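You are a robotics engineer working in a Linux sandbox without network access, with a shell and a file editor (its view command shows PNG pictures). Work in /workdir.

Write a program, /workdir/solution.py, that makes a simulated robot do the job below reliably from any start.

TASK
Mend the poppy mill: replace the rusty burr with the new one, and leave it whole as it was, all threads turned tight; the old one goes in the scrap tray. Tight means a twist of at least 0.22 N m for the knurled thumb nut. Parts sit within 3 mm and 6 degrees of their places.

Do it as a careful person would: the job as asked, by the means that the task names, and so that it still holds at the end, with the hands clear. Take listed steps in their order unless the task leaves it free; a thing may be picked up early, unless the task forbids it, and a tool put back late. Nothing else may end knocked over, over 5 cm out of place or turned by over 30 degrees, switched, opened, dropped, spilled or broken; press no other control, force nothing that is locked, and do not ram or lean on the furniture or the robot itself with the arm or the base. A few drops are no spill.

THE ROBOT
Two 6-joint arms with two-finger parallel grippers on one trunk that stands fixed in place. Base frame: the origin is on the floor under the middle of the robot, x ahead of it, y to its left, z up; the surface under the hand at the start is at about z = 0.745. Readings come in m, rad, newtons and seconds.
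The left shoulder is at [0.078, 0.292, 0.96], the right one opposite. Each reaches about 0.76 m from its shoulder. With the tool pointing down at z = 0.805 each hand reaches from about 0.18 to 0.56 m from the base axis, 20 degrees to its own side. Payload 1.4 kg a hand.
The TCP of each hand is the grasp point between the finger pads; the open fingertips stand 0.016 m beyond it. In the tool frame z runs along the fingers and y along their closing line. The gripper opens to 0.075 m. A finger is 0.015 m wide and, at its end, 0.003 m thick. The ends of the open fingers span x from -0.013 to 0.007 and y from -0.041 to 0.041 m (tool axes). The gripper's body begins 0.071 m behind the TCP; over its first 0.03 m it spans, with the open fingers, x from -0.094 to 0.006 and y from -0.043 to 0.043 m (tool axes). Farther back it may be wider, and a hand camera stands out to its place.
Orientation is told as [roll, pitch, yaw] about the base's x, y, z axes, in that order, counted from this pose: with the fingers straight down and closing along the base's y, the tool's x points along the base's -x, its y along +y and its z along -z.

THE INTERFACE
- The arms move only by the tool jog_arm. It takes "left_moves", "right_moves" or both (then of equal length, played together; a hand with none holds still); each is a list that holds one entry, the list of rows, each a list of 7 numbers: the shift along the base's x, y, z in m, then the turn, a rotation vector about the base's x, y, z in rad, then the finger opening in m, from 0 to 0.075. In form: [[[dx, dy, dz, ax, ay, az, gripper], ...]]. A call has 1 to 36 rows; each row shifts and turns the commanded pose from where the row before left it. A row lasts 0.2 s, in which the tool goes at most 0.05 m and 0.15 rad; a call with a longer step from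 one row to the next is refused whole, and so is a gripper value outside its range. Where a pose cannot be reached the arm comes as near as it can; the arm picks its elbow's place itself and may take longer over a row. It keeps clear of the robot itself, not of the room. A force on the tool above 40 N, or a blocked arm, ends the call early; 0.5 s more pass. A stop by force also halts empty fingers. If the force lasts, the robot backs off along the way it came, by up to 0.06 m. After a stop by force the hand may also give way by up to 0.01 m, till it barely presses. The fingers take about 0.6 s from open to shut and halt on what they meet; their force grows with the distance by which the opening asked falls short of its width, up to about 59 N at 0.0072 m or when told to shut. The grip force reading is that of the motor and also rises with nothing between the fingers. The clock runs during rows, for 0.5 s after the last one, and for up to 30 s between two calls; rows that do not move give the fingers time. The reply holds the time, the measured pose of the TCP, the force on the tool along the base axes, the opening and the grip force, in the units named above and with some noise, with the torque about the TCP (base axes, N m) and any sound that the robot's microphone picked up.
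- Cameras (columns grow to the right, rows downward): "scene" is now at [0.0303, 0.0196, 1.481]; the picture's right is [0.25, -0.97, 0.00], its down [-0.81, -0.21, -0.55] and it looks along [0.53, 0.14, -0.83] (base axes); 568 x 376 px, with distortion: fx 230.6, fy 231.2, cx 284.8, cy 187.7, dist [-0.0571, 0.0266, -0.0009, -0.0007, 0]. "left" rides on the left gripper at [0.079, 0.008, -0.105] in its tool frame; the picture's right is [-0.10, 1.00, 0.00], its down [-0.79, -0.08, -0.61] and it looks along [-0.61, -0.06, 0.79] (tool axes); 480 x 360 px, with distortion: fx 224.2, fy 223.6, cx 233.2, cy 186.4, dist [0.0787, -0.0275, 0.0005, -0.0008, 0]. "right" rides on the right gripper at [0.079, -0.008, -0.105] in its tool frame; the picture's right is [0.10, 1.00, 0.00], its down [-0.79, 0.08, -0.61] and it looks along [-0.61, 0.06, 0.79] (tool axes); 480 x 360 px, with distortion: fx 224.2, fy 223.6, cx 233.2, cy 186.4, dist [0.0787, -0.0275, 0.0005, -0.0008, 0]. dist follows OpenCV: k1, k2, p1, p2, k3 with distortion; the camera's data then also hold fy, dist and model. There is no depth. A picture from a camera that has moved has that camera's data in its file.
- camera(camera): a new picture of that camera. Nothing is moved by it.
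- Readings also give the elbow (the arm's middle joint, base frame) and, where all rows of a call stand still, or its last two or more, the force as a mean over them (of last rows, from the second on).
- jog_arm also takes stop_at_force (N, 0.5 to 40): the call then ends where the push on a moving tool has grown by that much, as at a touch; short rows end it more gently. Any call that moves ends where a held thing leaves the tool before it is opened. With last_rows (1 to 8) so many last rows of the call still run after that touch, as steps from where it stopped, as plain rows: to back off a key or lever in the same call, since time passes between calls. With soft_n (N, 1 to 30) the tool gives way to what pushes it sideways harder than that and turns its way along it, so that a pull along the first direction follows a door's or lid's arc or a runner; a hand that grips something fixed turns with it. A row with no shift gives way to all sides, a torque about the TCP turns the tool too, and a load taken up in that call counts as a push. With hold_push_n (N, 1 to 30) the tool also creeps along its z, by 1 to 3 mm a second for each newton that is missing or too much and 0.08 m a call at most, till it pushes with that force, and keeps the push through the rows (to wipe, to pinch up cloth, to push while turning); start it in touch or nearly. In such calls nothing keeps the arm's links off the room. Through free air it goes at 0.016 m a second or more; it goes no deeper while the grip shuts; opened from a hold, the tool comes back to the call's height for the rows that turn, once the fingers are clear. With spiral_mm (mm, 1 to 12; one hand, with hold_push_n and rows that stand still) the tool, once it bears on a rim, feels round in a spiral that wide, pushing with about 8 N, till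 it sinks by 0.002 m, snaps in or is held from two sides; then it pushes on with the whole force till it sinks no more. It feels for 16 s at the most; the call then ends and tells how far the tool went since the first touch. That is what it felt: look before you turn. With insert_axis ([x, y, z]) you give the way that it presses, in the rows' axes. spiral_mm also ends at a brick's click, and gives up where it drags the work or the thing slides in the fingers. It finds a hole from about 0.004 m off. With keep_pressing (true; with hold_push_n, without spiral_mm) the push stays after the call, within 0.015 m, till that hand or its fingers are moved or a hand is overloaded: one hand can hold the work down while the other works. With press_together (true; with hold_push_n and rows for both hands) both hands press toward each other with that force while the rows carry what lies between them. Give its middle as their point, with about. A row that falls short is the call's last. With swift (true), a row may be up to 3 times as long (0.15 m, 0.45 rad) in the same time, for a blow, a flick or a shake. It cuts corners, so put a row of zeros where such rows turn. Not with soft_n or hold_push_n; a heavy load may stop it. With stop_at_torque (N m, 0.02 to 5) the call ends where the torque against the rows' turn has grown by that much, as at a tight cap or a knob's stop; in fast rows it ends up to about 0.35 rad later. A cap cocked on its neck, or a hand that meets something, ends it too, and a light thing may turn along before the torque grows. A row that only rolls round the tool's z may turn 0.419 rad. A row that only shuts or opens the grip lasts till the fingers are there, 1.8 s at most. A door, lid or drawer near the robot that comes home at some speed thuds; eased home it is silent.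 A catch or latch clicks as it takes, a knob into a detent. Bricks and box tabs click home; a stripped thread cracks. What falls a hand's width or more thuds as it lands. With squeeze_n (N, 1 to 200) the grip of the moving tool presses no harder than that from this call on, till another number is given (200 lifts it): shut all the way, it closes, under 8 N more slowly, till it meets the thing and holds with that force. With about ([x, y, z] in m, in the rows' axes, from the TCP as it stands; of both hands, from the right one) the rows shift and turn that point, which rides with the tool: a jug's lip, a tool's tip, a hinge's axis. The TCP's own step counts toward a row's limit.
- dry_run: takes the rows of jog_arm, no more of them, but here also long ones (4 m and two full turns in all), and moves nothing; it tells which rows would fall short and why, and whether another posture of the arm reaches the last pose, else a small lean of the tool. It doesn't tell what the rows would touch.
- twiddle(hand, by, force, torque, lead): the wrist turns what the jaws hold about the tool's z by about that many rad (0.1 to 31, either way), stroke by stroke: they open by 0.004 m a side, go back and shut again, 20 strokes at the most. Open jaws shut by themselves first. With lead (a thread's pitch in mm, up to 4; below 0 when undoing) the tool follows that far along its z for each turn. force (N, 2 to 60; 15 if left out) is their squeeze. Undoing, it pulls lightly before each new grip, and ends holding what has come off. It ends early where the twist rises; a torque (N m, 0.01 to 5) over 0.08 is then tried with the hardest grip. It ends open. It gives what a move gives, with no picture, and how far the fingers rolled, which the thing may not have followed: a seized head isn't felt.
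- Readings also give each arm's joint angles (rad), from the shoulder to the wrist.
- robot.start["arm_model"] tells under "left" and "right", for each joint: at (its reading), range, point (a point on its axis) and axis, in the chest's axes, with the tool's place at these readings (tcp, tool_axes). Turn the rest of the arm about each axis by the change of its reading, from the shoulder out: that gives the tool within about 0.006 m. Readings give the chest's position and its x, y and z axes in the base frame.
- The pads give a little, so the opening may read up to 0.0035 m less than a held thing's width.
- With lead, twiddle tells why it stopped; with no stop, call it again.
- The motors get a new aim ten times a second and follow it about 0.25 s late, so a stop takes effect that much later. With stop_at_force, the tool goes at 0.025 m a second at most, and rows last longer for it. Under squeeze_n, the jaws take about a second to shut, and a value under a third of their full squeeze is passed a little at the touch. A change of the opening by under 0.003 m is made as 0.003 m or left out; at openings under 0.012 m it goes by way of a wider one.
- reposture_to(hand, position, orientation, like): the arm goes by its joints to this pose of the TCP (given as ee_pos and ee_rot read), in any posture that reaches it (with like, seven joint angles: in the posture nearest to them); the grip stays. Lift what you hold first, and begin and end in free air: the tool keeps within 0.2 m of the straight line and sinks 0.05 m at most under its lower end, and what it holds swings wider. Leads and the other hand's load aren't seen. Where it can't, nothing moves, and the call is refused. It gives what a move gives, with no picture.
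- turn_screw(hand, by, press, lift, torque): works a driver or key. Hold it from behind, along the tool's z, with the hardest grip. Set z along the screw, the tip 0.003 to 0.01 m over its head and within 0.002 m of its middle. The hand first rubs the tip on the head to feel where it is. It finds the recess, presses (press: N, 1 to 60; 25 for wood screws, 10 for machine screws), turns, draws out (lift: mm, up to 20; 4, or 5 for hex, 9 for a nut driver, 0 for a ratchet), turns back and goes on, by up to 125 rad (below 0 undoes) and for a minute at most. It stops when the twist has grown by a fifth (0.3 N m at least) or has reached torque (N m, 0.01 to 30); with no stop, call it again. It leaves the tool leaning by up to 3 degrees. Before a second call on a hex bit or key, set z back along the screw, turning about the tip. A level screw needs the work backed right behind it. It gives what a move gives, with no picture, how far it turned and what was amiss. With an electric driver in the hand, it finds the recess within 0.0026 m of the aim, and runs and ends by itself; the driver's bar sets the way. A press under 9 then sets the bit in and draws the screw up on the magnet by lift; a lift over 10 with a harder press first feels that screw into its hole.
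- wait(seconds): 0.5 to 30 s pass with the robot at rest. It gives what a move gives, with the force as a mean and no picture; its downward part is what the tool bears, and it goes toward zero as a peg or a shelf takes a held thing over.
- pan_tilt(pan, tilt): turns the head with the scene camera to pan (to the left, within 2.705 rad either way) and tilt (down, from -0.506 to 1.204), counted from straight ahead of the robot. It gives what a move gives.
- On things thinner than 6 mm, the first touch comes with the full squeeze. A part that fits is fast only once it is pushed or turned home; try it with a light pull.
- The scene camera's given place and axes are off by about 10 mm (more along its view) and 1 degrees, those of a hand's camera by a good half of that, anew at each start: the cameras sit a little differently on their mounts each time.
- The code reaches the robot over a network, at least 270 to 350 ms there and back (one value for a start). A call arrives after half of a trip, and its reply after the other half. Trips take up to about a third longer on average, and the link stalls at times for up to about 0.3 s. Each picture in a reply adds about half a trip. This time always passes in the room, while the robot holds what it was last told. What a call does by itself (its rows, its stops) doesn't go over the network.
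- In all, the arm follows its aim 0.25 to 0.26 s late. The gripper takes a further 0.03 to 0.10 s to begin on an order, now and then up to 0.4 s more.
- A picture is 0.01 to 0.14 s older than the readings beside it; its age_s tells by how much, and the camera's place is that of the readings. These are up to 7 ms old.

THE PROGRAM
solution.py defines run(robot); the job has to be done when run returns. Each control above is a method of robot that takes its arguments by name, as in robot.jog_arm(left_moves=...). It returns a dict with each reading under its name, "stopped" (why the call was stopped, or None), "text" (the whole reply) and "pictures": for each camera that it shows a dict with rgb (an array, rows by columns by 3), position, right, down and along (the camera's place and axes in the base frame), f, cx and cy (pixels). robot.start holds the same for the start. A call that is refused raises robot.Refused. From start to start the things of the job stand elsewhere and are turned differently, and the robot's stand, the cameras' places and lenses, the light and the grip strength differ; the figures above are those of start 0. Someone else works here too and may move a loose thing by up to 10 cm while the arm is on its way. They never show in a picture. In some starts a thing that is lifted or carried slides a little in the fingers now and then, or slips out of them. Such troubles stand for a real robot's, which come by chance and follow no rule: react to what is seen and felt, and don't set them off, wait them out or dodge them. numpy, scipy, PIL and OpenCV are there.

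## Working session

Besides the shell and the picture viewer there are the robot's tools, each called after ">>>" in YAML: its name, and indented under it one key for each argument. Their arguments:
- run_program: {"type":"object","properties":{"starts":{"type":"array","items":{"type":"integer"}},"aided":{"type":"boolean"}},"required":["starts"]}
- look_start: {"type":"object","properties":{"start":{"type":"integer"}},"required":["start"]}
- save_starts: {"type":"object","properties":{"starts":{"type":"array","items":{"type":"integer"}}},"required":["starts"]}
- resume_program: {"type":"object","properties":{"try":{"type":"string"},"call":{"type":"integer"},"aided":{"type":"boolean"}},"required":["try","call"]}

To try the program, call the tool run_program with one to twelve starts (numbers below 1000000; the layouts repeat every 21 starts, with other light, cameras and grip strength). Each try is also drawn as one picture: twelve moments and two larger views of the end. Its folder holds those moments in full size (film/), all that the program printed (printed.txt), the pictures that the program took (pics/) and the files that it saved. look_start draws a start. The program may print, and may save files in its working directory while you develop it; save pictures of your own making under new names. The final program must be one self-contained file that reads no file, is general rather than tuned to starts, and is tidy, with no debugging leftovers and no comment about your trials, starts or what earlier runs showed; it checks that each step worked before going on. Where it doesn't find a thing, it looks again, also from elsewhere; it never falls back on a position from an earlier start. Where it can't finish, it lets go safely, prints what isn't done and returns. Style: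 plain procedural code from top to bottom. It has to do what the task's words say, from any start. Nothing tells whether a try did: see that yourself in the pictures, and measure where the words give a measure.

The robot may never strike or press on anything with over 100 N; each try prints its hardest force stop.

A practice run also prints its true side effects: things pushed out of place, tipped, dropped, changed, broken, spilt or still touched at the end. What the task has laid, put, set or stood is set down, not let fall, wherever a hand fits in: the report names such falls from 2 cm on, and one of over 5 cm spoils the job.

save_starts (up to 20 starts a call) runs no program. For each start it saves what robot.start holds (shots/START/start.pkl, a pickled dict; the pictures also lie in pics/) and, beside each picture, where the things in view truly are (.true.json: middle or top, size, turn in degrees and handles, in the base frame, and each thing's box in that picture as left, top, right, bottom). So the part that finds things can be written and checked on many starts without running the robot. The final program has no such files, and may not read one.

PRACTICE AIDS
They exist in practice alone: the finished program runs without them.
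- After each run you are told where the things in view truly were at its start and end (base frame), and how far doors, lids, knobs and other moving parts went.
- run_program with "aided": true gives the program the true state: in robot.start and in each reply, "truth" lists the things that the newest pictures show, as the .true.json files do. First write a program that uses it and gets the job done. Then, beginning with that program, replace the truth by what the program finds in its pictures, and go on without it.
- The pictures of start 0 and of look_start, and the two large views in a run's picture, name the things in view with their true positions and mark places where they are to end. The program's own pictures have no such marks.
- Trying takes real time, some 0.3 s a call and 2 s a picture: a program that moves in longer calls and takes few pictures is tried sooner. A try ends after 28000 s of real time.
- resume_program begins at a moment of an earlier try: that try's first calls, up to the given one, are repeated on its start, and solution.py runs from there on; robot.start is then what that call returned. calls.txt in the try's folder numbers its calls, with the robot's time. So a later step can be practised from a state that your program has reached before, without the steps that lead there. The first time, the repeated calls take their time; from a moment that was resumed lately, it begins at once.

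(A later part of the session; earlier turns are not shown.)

View /workdir/v/a.png

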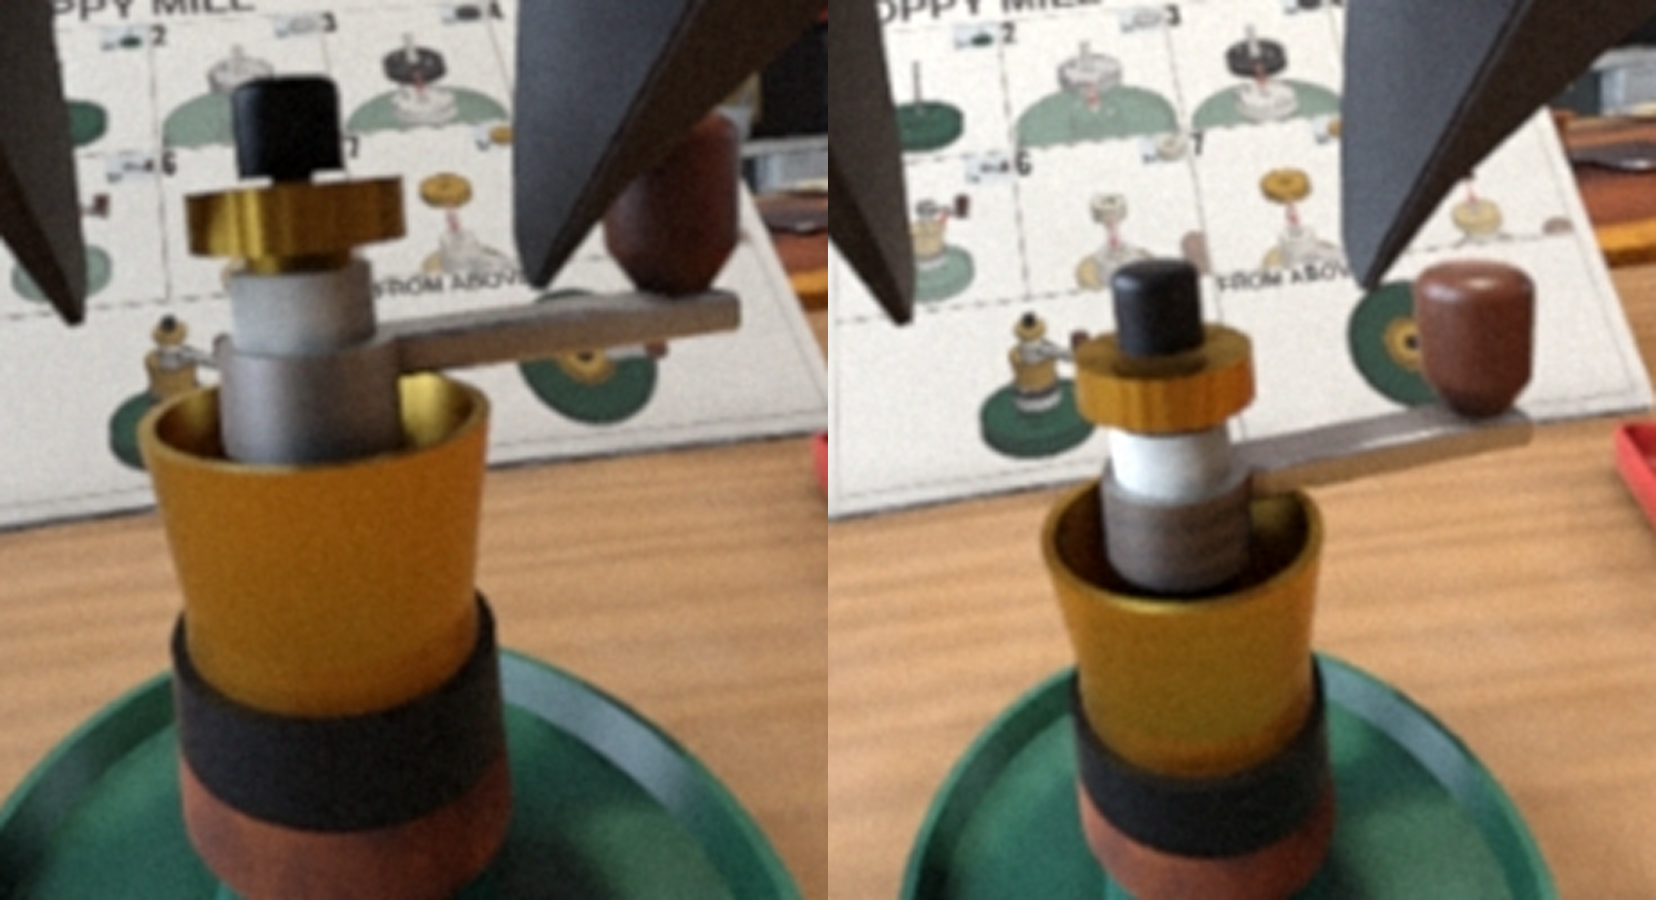

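View /workdir/v/b.png

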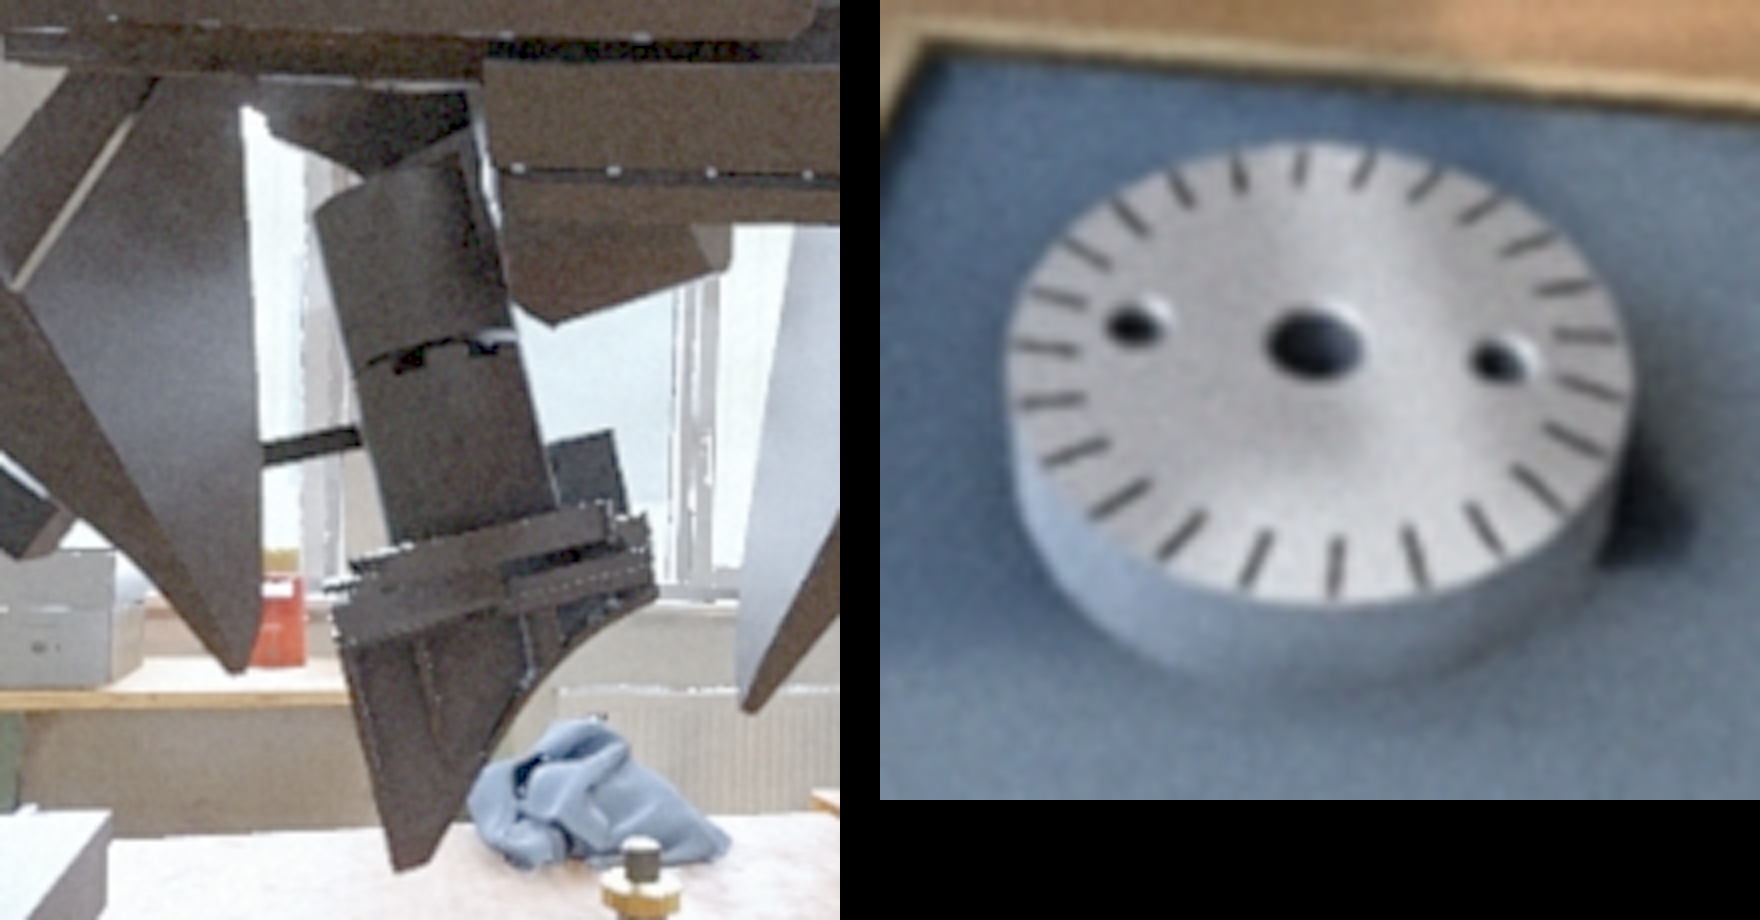

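```bash
cd /workdir; python3 - <<'E'
import cv2,glob,numpy as np
from mont import mont
mont([cv2.rotate(cv2.imread(f'shots/{s}/pics/000_left.png'),cv2.ROTATE_180) for s in range(1,13)],'v/a.png',4,1)
import pickle
for s in range(20):
    st=pickle.load(open(f'shots/{s}/start.pkl','rb'))
    from lib0 import rpy2R
    o=[]
    for h in ('left','right'):
        p=st['pictures'][h]; R=rpy2R(st[h+'_ee_rot'])
        o.append((R.T@(p['position']-st[h+'_ee_pos']),R.T@p['along'],p['f'],p['fy'],p['cx'],p['cy'],p['dist'][:2],p['rgb'].shape))
    print(s,*o[0], '|',*o[1][2:6], st['pictures']['scene']['f'],st['pictures']['scene']['rgb'].shape)
E
```

```text
0 [ 0.0788  0.0063 -0.105 ] [-0.6104 -0.0564  0.7901] 224.2 223.6 233.2 186.4 [ 0.0787 -0.0275] (360, 480, 3) | 224.2 223.6 233.2 186.4 230.6 (376, 568, 3)
1 [ 0.0804  0.0085 -0.1049] [-0.6091 -0.0584  0.791 ] 224.2 223.6 233.2 186.4 [ 0.0787 -0.0275] (360, 480, 3) | 224.2 223.6 233.2 186.4 282.4 (376, 568, 3)
2 [ 0.0805  0.0084 -0.1047] [-0.6099 -0.0592  0.7903] 224.2 223.6 233.2 186.4 [ 0.0787 -0.0275] (360, 480, 3) | 224.2 223.6 233.2 186.4 262.1 (376, 568, 3)
3 [ 0.0804  0.0071 -0.1049] [-0.6085 -0.0599  0.7914] 224.2 223.6 233.2 186.4 [ 0.0787 -0.0275] (360, 480, 3) | 224.2 223.6 233.2 186.4 259.9 (376, 568, 3)
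4 [ 0.0791  0.0091 -0.1051] [-0.6105 -0.0588  0.7898] 224.2 223.6 233.2 186.4 [ 0.0787 -0.0275] (360, 480, 3) | 224.2 223.6 233.2 186.4 302.4 (376, 568, 3)
5 [ 0.0781  0.0067 -0.1048] [-0.6078 -0.058   0.792 ] 224.2 223.6 233.2 186.4 [ 0.0787 -0.0275] (360, 480, 3) | 224.2 223.6 233.2 186.4 288.3 (376, 568, 3)
6 [ 0.0793  0.0093 -0.1046] [-0.6098 -0.0589  0.7904] 224.2 223.6 233.2 186.4 [ 0.0787 -0.0275] (360, 480, 3) | 224.2 223.6 233.2 186.4 258.5 (376, 568, 3)
7 [ 0.0786  0.0089 -0.1049] [-0.6088 -0.0597  0.7911] 224.2 223.6 233.2 186.4 [ 0.0787 -0.0275] (360, 480, 3) | 224.2 223.6 233.2 186.4 274.5 (376, 568, 3)
8 [ 0.0788  0.0067 -0.1049] [-0.6096 -0.0593  0.7905] 224.2 223.6 233.2 186.4 [ 0.0787 -0.0275] (360, 480, 3) | 224.2 223.6 233.2 186.4 288.5 (376, 568, 3)
9 [ 0.0781  0.0088 -0.1049] [-0.6112 -0.0597  0.7893] 224.2 223.6 233.2 186.4 [ 0.0787 -0.0275] (360, 480, 3) | 224.2 223.6 233.2 186.4 300.0 (376, 568, 3)
10 [ 0.0782  0.0076 -0.1049] [-0.6095 -0.06    0.7905] 224.2 223.6 233.2 186.4 [ 0.0787 -0.0275] (360, 480, 3) | 224.2 223.6 233.2 186.4 277.3 (376, 568, 3)
11 [ 0.0784  0.0087 -0.1047] [-0.6088 -0.0604  0.791 ] 224.2 223.6 233.2 186.4 [ 0.0787 -0.0275] (360, 480, 3) | 224.2 223.6 233.2 186.4 298.1 (376, 568, 3)
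12 [ 0.0806  0.0067 -0.105 ] [-0.6093 -0.0583  0.7908] 224.2 223.6 233.2 186.4 [ 0.0787 -0.0275] (360, 480, 3) | 224.2 223.6 233.2 186.4 253.1 (376, 568, 3)
13 [ 0.0784  0.0086 -0.105 ] [-0.6077 -0.0593  0.7919] 224.2 223.6 233.2 186.4 [ 0.0787 -0.0275] (360, 480, 3) | 224.2 223.6 233.2 186.4 270.3 (376, 568, 3)
14 [ 0.078   0.0071 -0.105 ] [-0.6092 -0.0574  0.7909] 224.2 223.6 233.2 186.4 [ 0.0787 -0.0275] (360, 480, 3) | 224.2 223.6 233.2 186.4 277.0 (376, 568, 3)
15 [ 0.0802  0.0085 -0.1048] [-0.6074 -0.0583  0.7922] 224.2 223.6 233.2 186.4 [ 0.0787 -0.0275] (360, 480, 3) | 224.2 223.6 233.2 186.4 294.4 (376, 568, 3)
16 [ 0.0801  0.0087 -0.105 ] [-0.6103 -0.0596  0.79  ] 224.2 223.6 233.2 186.4 [ 0.0787 -0.0275] (360, 480, 3) | 224.2 223.6 233.2 186.4 246.6 (376, 568, 3)
17 [ 0.0787  0.0091 -0.1049] [-0.6089 -0.0595  0.791 ] 224.2 223.6 233.2 186.4 [ 0.0787 -0.0275] (360, 480, 3) | 224.2 223.6 233.2 186.4 296.2 (376, 568, 3)
18 [ 0.08    0.0072 -0.1049] [-0.6086 -0.058   0.7913] 224.2 223.6 233.2 186.4 [ 0.0787 -0.0275] (360, 480, 3) | 224.2 223.6 233.2 186.4 279.2 (376, 568, 3)
19 [ 0.0803  0.0066 -0.1049] [-0.6086 -0.0584  0.7912] 224.2 223.6 233.2 186.4 [ 0.0787 -0.0275] (360, 480, 3) | 224.2 223.6 233.2 186.4 246.8 (376, 568, 3)
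```

View /workdir/v/a.png

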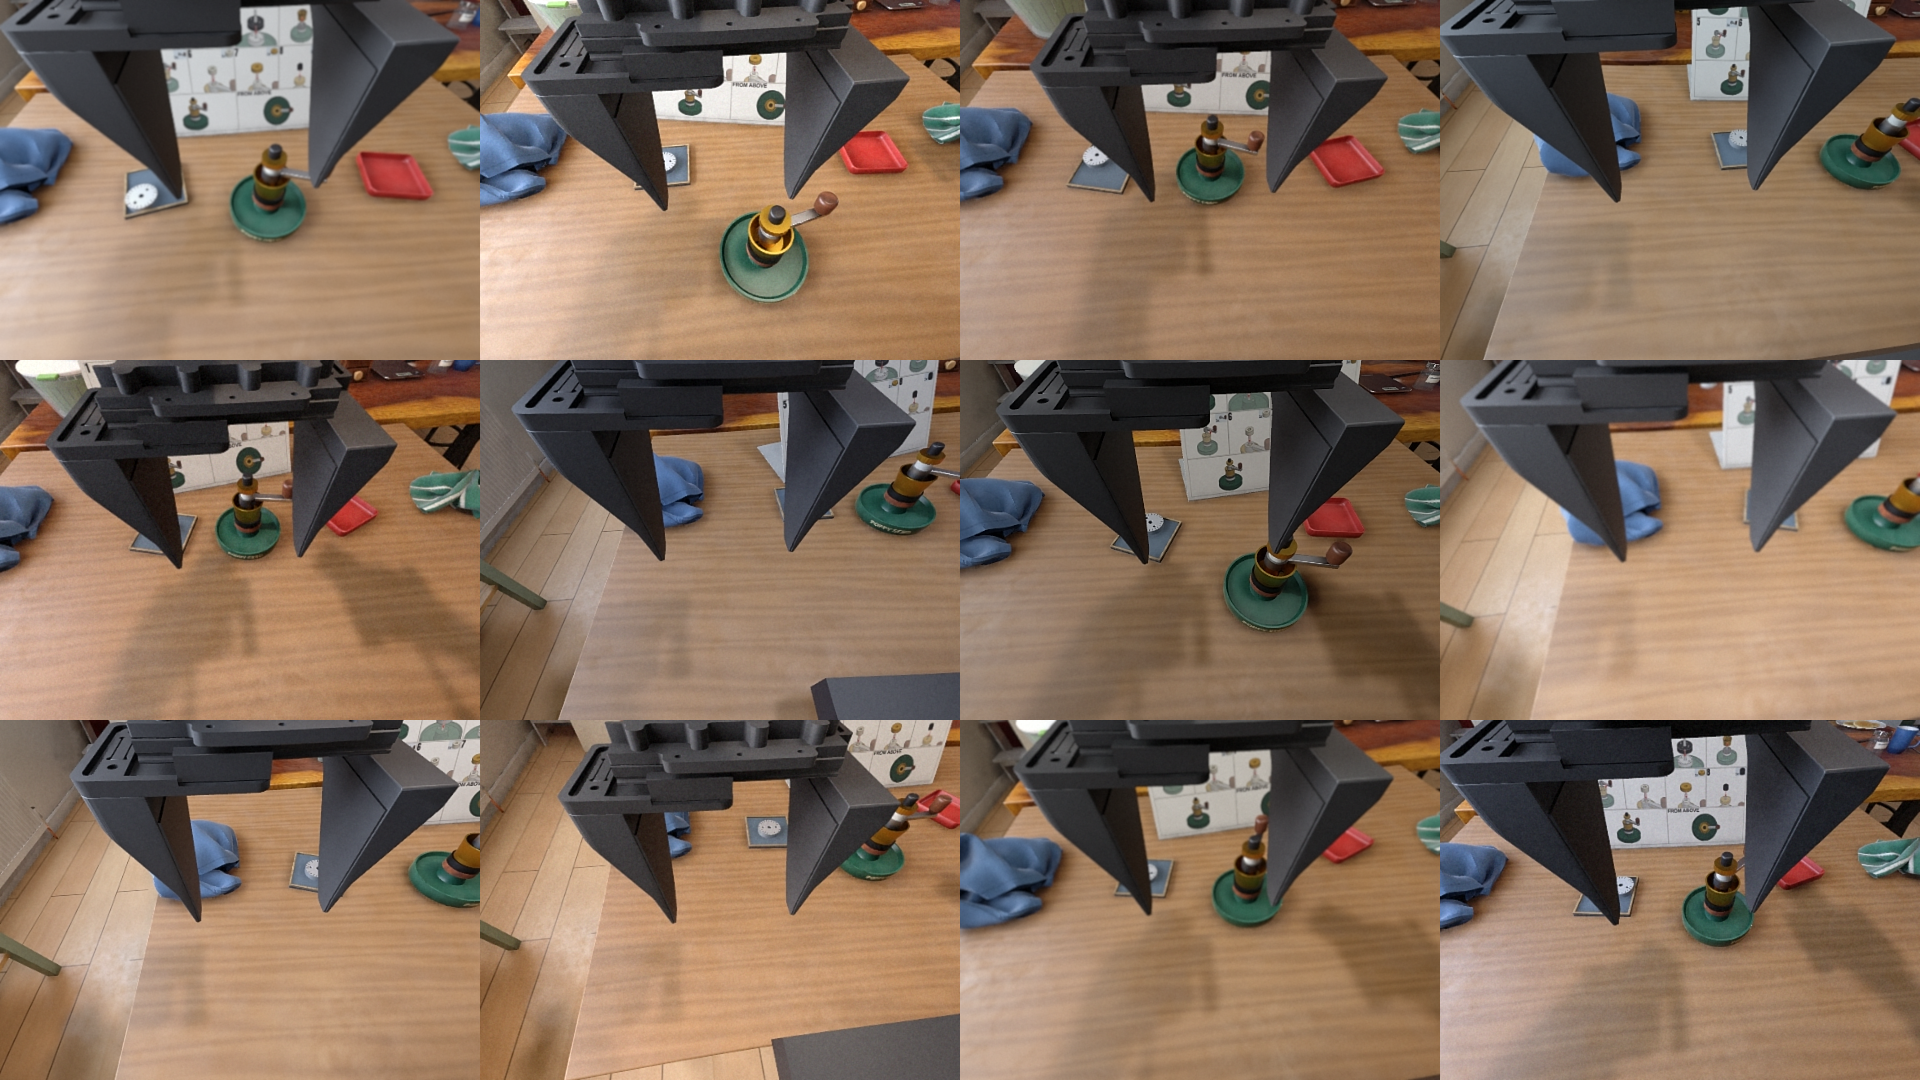

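```bash
cd /workdir; python3 - <<'E'
import cv2,glob,numpy as np
from mont import mont
def grid(im,x0,y0,s):
    im=cv2.resize(im,None,fx=s,fy=s,interpolation=cv2.INTER_CUBIC)
    im=(255*(im/255.)**0.7).astype(np.uint8)
    for x in range((x0//20+1)*20,x0+im.shape[1]//s,20):
        X=int((x-x0+.5)*s); cv2.line(im,(X,0),(X,8),(0,255,255),1); cv2.putText(im,str(x),(X-12,20),0,0.4,(0,255,255),1)
        for y in range((y0//20+1)*20,y0+im.shape[0]//s,20): cv2.circle(im,(X,int((y-y0+.5)*s)),1,(0,255,255),-1)
    for y in range((y0//20+1)*20,y0+im.shape[0]//s,20):
        Y=int((y-y0+.5)*s); cv2.putText(im,str(y),(2,Y+4),0,0.4,(0,255,255),1)
    return im
a=cv2.imread('shots/9/pics/000_left.png')[140:360]; b=cv2.imread('shots/0/pics/000_right.png')[140:360]
mont([grid(a,0,140,3),grid(b,0,140,3)],'v/a.png',1,1)
E
```

```text
(no output)
```

View /workdir/v/a.png

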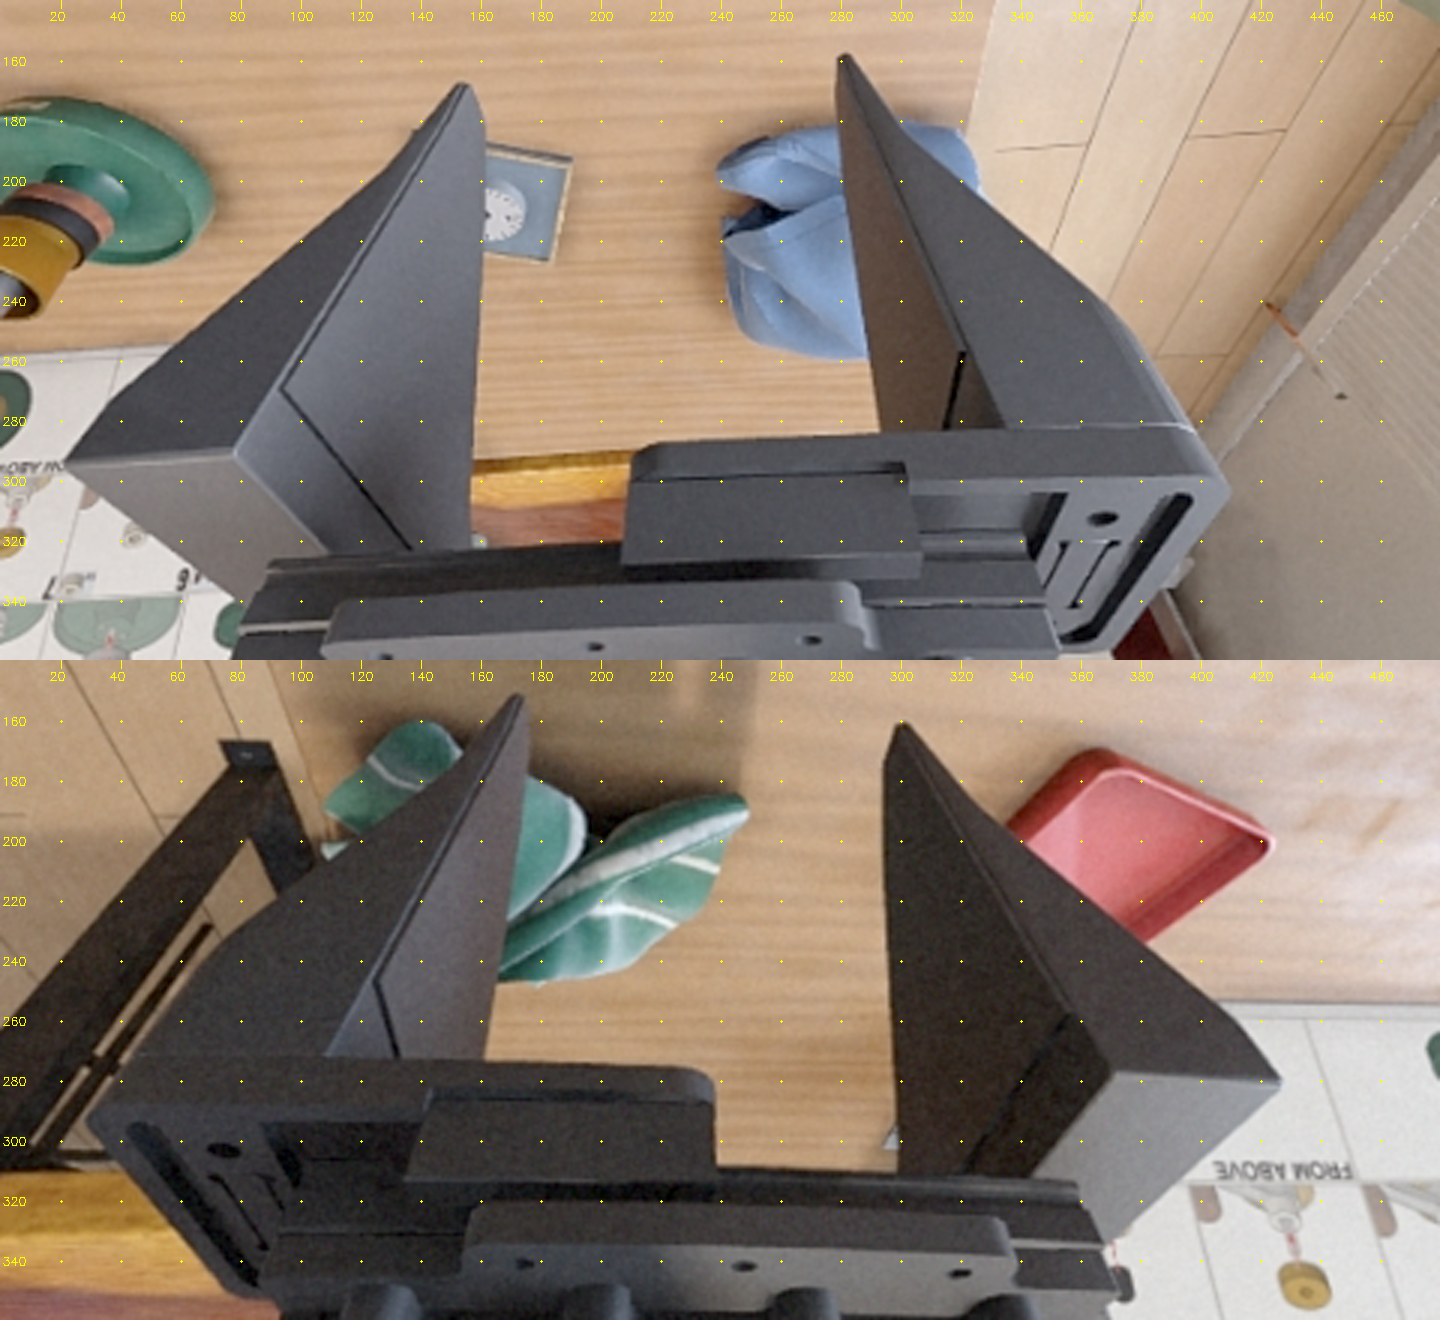

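```bash
cd /workdir; cat > vis0.py <<'E'
import numpy as np, cv2, pickle
from scipy.spatial.transform import Rotation as Rot
from lib0 import rpy2R
def rot(v): return cv2.Rodrigues(np.asarray(v,float))[0]
def lens(pic): return (pic['f'],pic.get('fy',pic['f']),pic['cx'],pic['cy'],np.asarray(pic.get('dist',np.zeros(5)),float))
def axes(pic):
    A=np.array([pic['right'],pic['down'],pic['along']],float).T
    u,_,v=np.linalg.svd(A); return u@v
def project(L,Q):
    fx,fy,cx,cy,d=L
    z=np.maximum(Q[...,2],1e-3); x=Q[...,0]/z; y=Q[...,1]/z
    r2=np.minimum(x*x+y*y,2.2); k=1+r2*(d[0]+r2*(d[1]+r2*d[4]))
    return np.stack([fx*(x*k+2*d[2]*x*y+d[3]*(r2+2*x*x))+cx, fy*(y*k+d[2]*(r2+2*y*y)+2*d[3]*x*y)+cy],-1)
def rays(L,uv):
    fx,fy,cx,cy,d=L
    uv=np.asarray(uv,float).reshape(-1,1,2)
    xy=cv2.undistortPointsIter(uv,np.array([[fx,0,cx],[0,fy,cy],[0,0,1.]]),d,None,None,(3,30,1e-9)).reshape(-1,2)
    return np.c_[xy,np.ones(len(xy))]
def sample(img,uv):
    uv=np.asarray(uv,np.float32); sh=uv.shape[:-1]; m=uv.reshape(sh[0],-1,2)
    return cv2.remap(img,m,None,cv2.INTER_LINEAR,borderMode=cv2.BORDER_REPLICATE).reshape(sh+img.shape[2:])
def find_edges(img,uv,n,k,pol=None):
    s=np.arange(-k-1.5,k+1.6,0.5); t=np.c_[-n[:,1],n[:,0]]
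    P=uv[:,None,None]+s[None,:,None,None]*n[:,None,None]+np.array([-1.,0,1])[None,None,:,None]*t[:,None,None]
    v=sample(img,P).mean(2)
    g=v[:,4:]-v[:,:-4]; s=s[2:-2]
    m=np.linalg.norm(g,axis=2) if pol is None else np.maximum(np.einsum('nsc,nc->ns',g,pol),0)
    peak=(m[:,1:-1]>=m[:,:-2])&(m[:,1:-1]>m[:,2:])
    sc=peak*m[:,1:-1]*np.exp(-0.5*(s[1:-1]/k)**2)
    i=sc.argmax(1)+1; r=np.arange(len(i))
    a,b,c=m[r,i-1],m[r,i],m[r,i+1]
    off=s[i]+0.25*(a-c)/np.minimum(a-2*b+c,-1e-6)
    return off,b*(sc.max(1)>0)
def show(img,pts,s=3,box=None,flip=False):
    im=np.clip(img,0,255).astype(np.uint8)[:,:,::-1]
    x0,y0,x1,y1=box or (0,0,im.shape[1],im.shape[0])
    im=cv2.resize(np.ascontiguousarray(im[y0:y1,x0:x1]),None,fx=s,fy=s,interpolation=cv2.INTER_CUBIC)
    for P,c in pts:
        for u,v in np.asarray(P).reshape(-1,2):
            if abs(u)<2000 and abs(v)<2000: cv2.circle(im,(int((u-x0+.5)*s*8-4),int((v-y0+.5)*s*8-4)),7,c,-1,cv2.LINE_AA,3)
    return cv2.rotate(im,cv2.ROTATE_180) if flip else im
E
cat > fingerba.py <<'E'
from vis0 import *
from scipy.optimize import least_squares
from scipy.sparse import lil_matrix
from mont import mont
np.set_printoptions(precision=4,suppress=True,linewidth=150)
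data=[]
for s in range(20):
    st=pickle.load(open(f'shots/{s}/start.pkl','rb'))
    for h in ('left','right'): data.append((s,h,st['pictures'][h],st[h+'_width'],rpy2R(st[h+'_ee_rot']),np.array(st[h+'_ee_pos'])))
nom={}
for h in ('left','right'):
    D=[d for d in data if d[1]==h]
    A=np.mean([d[4].T@axes(d[2]) for d in D],0); u,_,v=np.linalg.svd(A)
    nom[h]=(u@v,np.mean([d[4].T@(d[2]['position']-d[5]) for d in D],0)); print(nom[h])
for n in ('g4','g6'):
    r=pickle.load(open(f'runs/005_start0/{n}.pkl','rb')); data.append((0,'left',r['pictures']['left'],0.0305 if n=='g4' else 0.0))
keys=sorted({(d[0],d[1]) for d in data}); L=lens(data[0][2])
# initial outline from a hand-marked picture
d=[d for d in data if d[:2]==(9,'left')][0]; A,c=nom['left']
rr=rays(L,[(153.5,168),(281.5,158)])@A.T
f=lambda p:np.r_[(c+p[:3]+rr[0]*p[3])-[0.006,-0.039,0.016],(c+p[:3]+rr[1]*p[4])-[0.006,0.039,0.016]]
p=least_squares(f,[0,0,0,.13,.13]).x; print(p,f(p)); C=c+p[:3]
def back(uv,ax,val):
    r=rays(L,uv)@A.T; return C+r*((val-C[ax])/r[:,ax])[:,None]
print(back([(156,168),(161,179),(161,200),(159,250),(157,310)],1,-0.0375))
print(back([(279,160),(279,170),(285,230),(292,280)],1,0.0375))
print(back([(152,168),(126,198),(80,238),(35,276),(21,294)],0,0.006))
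print(back([(283,158),(305,186),(340,217),(368,243),(396,281)],0,0.006))
pickle.dump((data,nom),open('fdata.pkl','wb'))
E
python3 fingerba.py
```

```text
(array([[-0.0969, -0.7871, -0.6092],
       [ 0.9953, -0.077 , -0.0589],
       [-0.0005, -0.612 ,  0.7908]]), array([ 0.0793,  0.0079, -0.1049]))
(array([[ 0.0979, -0.7869, -0.6093],
       [ 0.9952,  0.0774,  0.0599],
       [ 0.0001, -0.6122,  0.7907]]), array([ 0.0793, -0.0078, -0.1044]))
[-0.0022  0.009   0.0042  0.1389  0.1343] [ 0.0001  0.      0.0001 -0.0001 -0.     -0.0001]
[[ 0.006  -0.0375  0.0161]
 [-0.0033 -0.0375  0.0173]
 [-0.0122 -0.0375  0.007 ]
 [-0.0302 -0.0375 -0.0174]
 [-0.0498 -0.0375 -0.0421]]
[[ 0.0048  0.0375  0.0155]
 [-0.0016  0.0375  0.0144]
 [-0.0272  0.0375 -0.0113]
 [-0.0415  0.0375 -0.034 ]]
[[ 0.006  -0.0401  0.0165]
 [ 0.006  -0.0456 -0.0112]
 [ 0.006  -0.0555 -0.0361]
 [ 0.006  -0.0626 -0.0528]
 [ 0.006  -0.0627 -0.0594]]
[[ 0.006   0.0398  0.0155]
 [ 0.006   0.0456 -0.0125]
 [ 0.006   0.0541 -0.0345]
 [ 0.006   0.0587 -0.0478]
 [ 0.006   0.0601 -0.0621]]
```

```bash
cd /workdir; cat > fingerba2.py <<'E'
from vis0 import *
from scipy.optimize import least_squares
from scipy.sparse import lil_matrix
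from mont import mont
np.set_printoptions(precision=4,suppress=True,linewidth=150)
data,nom=pickle.load(open('fdata.pkl','rb'))
keys=sorted({(d[0],d[1]) for d in data}); L=lens(data[0][2])
V=np.array([[-0.0498,0,-0.0421],[-0.0302,0,-0.0174],[-0.0122,0,0.006],[-0.003,0,0.016],[0.006,0,0.016],[0.006,0.0025,0.016],[0.006,0.008,-0.012],[0.006,0.017,-0.035],[0.006,0.022,-0.048]])
segs=[(0,1,8),(1,2,8),(2,3,4),(3,4,3),(4,5,2),(5,6,9),(6,7,9),(7,8,5)]
idx=np.concatenate([[a]*n for a,b,n in segs]); fr=np.concatenate([(np.arange(n)+.5)/n for a,b,n in segs])
def pts(V,w,eps=0):
    P=V[idx]+(V[idx+1]-V[idx])*(fr+eps)[:,None]+[0,w/2,0]
    return np.r_[P,P*[1,-1,1]]
def proj(V,d,p,eps=0):
    A,c=nom[d[1]]; return project(L,(pts(V,d[3],eps)-c-p[:3])@(rot(p[3:])@A))
def normals(V,d,p):
    uv=proj(V,d,p); t=proj(V,d,p,0.01)-uv; t/=np.linalg.norm(t,axis=1)[:,None]
    n=np.c_[t[:,1],-t[:,0]]; n[len(idx):]*=-1
    return uv,n
pose={}
imgs=[d[2]['rgb'].astype(np.float32) for d in data]
for d,im in zip(data,imgs):
    if d[3]<0.07: continue
    g=cv2.GaussianBlur(np.log(im.mean(2)+20),(0,0),2.0); G=np.dstack([cv2.Sobel(g,5,1,0),cv2.Sobel(g,5,0,1)])
    A,c=nom[d[1]]; uv,n=normals(V,d,np.zeros(6))
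    T=np.stack(np.meshgrid(np.arange(-14,14.1,1),np.arange(-10,10.1,1),np.arange(-18,18.1,2)),-1).reshape(-1,3)*1e-3
    U=project(L,((pts(V,d[3])-c)@A)[None]-T[:,None])
    sc=np.clip((sample(G,U)*n).sum(2),-.2,.6).mean(1)
    pose[d[:2]]=np.r_[A@T[sc.argmax()],0,0,0]
free=[(0,0),(0,2),(1,0),(1,2),(2,0),(2,2),(3,0),(5,1),(6,0),(6,1),(7,0),(7,1),(8,0),(8,1),(6,2),(7,2)]
V0=V.copy()
for it,k in enumerate([5,3,2,2,2]):
    obs=[]
    for d,im in zip(data,imgs):
        uv,n=normals(V,d,pose[d[:2]]); off,st=find_edges(im,uv,n,k,np.tile([.6,.6,.5],(len(uv),1)))
        ok=(st>25)&(uv[:,1]<350)
        ok&=~((np.r_[idx,idx]==0)&(np.r_[fr,fr]<.5))
        if d[3]<0.01: ok&=np.r_[idx,idx]>=5
        obs.append((uv+n*off[:,None],n,ok))
    def unpack(x):
        W=V0.copy()
        for j,(a,b) in enumerate(free): W[a,b]+=x[j]
        return W,{k:x[len(free)+6*i:len(free)+6*i+6] for i,k in enumerate(keys)}
    def res(x):
        W,P=unpack(x)
        r=[((proj(W,d,P[d[:2]])-o[0])*o[1]).sum(1)*o[2]/0.25 for d,o in zip(data,obs)]
        return np.concatenate(r+[x[:len(free)]/0.003]+[P[k]/[.01,.01,.01,.008,.008,.008] for k in keys])
    x=np.r_[[V[a,b]-V0[a,b] for a,b in free],np.concatenate([pose[k] for k in keys])]
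    N=2*len(idx); sp=lil_matrix((N*len(data)+len(x),len(x)))
    for i,d in enumerate(data):
        j=len(free)+6*keys.index(d[:2]); sp[i*N:(i+1)*N,:len(free)]=1; sp[i*N:(i+1)*N,j:j+6]=1
    for j in range(len(x)): sp[N*len(data)+j,j]=1
    o=least_squares(res,x,jac_sparsity=sp,loss='soft_l1',x_scale=1e-3,max_nfev=40)
    V,pose=unpack(o.x); r=res(o.x)[:N*len(data)]*0.25
    print(it,np.median(abs(r[r!=0])),np.mean(r!=0))
print(V)
for h in nom:
    P=np.array([pose[k] for k in keys if k[1]==h]); print(h); print(np.c_[P[:,:3]@nom[h][0]*1000,np.degrees(P[:,3:])].round(1)); print('mean',P.mean(0),'std',P.std(0))
R=r.reshape(len(data),N); print(np.array([np.median(c[c!=0]) if (c!=0).any() else 0 for c in R.T]).round(2))
pickle.dump((V,pose),open('fing.pkl','wb'))
mont([show(imgs[i],[(proj(V,data[i],pose[data[i][:2]]),(0,255,0))],2,(0,140,480,340)) for i in (0,1,2,10,11,18,40,41)],'v/a.png',2,1)
E
python3 fingerba2.py
```

```text
0 0.11813095687700614 0.8444940476190477
1 0.10017781775725769 0.8390376984126984
2 0.08422615640810333 0.7628968253968254
3 0.07950466185291526 0.626984126984127
4 0.07882286350218554 0.6483134920634921
[[-0.0851  0.     -0.0248]
 [-0.0133  0.      0.0087]
 [-0.0428  0.     -0.0269]
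 [-0.0054  0.      0.016 ]
 [ 0.006   0.      0.016 ]
 [ 0.006   0.0026  0.016 ]
 [ 0.0077  0.0063 -0.0128]
 [ 0.008   0.015  -0.0343]
 [ 0.0084  0.0204 -0.048 ]]
left
[[ 3.6 -2.1  5.2 -0.4  0.1 -0.5]
 [-0.7 -3.4 13.1 -0.4  0.3 -0.4]
 [ 0.4  3.   2.5 -0.3 -0.4  0.2]
 [ 5.  -0.5 -3.3  0.6 -0.  -0.1]
 [-1.6 -3.4 13.4 -0.6 -0.4 -0. ]
 [-4.9  1.  -5.  -0.3 -1.   0.3]
 [-0.3 -1.7  4.8  0.4 -0.  -0.7]
 [ 1.6 -2.1  6.2  0.1 -0.8 -0.4]
 [ 1.5 -1.2 10.   0.   0.3 -0.5]
 [ 8.1 -1.5  2.7 -0.2 -0.2 -0.6]
 [ 2.5  0.2 -6.7 -0.1 -0.4 -0.9]
 [ 2.8 -5.   1.9 -0.1  0.1 -0.1]
 [-2.4 -1.9 12.8 -0.6 -0.4  0.1]
 [-2.1  1.4  1.9  0.6 -0.1 -0.1]
 [ 3.9  4.   4.  -0.8  0.1  0.1]
 [ 2.3  0.8 -1.3 -0.  -0.5 -0.2]
 [ 0.5  0.9 -2.4 -0.4 -0.1 -0.3]
 [ 0.3 -1.1 15.  -0.2 -0.4 -0.5]
 [-3.1 -3.2  5.7  0.4 -0.1  0.4]
 [ 0.4  1.5  4.2  0.3  0.1 -0.1]]
mean [-0.0021  0.0007  0.0038 -0.0019 -0.0034 -0.0036] std [0.0033 0.003  0.0056 0.0069 0.0059 0.0058]
right
[[-3.1  3.5  4.1 -0.7  0.2  0.3]
 [ 0.2 -1.4 -5.5  0.2 -0.5 -0.6]
 [ 1.5  2.6 -3.  -0.3 -0.8 -0.3]
 [ 2.7  2.6  9.5  0.6 -0.3 -0.8]
 [-7.8  0.2  7.3  0.2  0.3 -0.4]
 [ 0.   2.1  3.2  0.2  0.5  0.4]
 [ 5.  -5.5  3.4  0.   0.2  0.8]
 [ 2.7 -5.9  0.3 -0.2  0.4  0. ]
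 [ 6.3 -4.   5.6 -0.5  0.4 -0.1]
 [ 0.7 -2.  -7.9 -0.  -0.1  0.3]
 [-0.9  0.3  0.8  0.  -0.1 -0.1]
 [-2.   1.8 -5.5 -0.6  0.3  0.3]
 [-1.  -1.2  4.5  0.5  0.2  0.5]
 [ 1.1  6.3  3.1  0.5 -0.2 -0.4]
 [ 0.4 -1.  -7.4  0.6 -0.   0.3]
 [ 4.   5.2 -1.5 -0.3  0.1  0.3]
 [-1.2  3.6  3.5  0.1 -0.5 -0.3]
 [ 0.6 -2.  -0.3  0.  -0.1  0. ]
 [-2.2 -3.   0.9  0.1  0.   0.7]
 [-0.5 -7.6 -9.4  0.5  0.7 -0.2]]
mean [0.0001 0.0003 0.0004 0.0009 0.0007 0.0009] std [0.0049 0.003  0.0041 0.0065 0.0063 0.0075]
[ 0.    0.    0.    0.   -0.67  0.53  1.05  0.02  0.4   0.95  1.22  1.95  1.65  1.71  1.56 -0.49  0.16 -0.04  0.03  0.11  0.   -0.01 -0.04  0.25
 -0.03  0.09  0.05 -0.    0.04  0.03  0.02  0.02  0.07  0.03 -0.03  0.    0.01 -0.01 -0.01 -0.01 -0.02 -0.   -0.02 -0.02 -0.    0.01 -0.01  0.01
  0.    0.    0.    0.   -0.08 -0.3   0.98 -0.07 -1.28 -0.56 -0.06  0.38  0.34 -0.08  0.1  -0.42  0.04 -0.24 -0.09 -0.02 -0.15 -0.23  0.26  0.12
 -0.13 -0.14 -0.09 -0.04 -0.06 -0.05 -0.03 -0.04 -0.02 -0.05 -0.01  0.02  0.02  0.04  0.03  0.01 -0.01  0.01  0.03  0.   -0.02  0.02  0.01  0.04]
```

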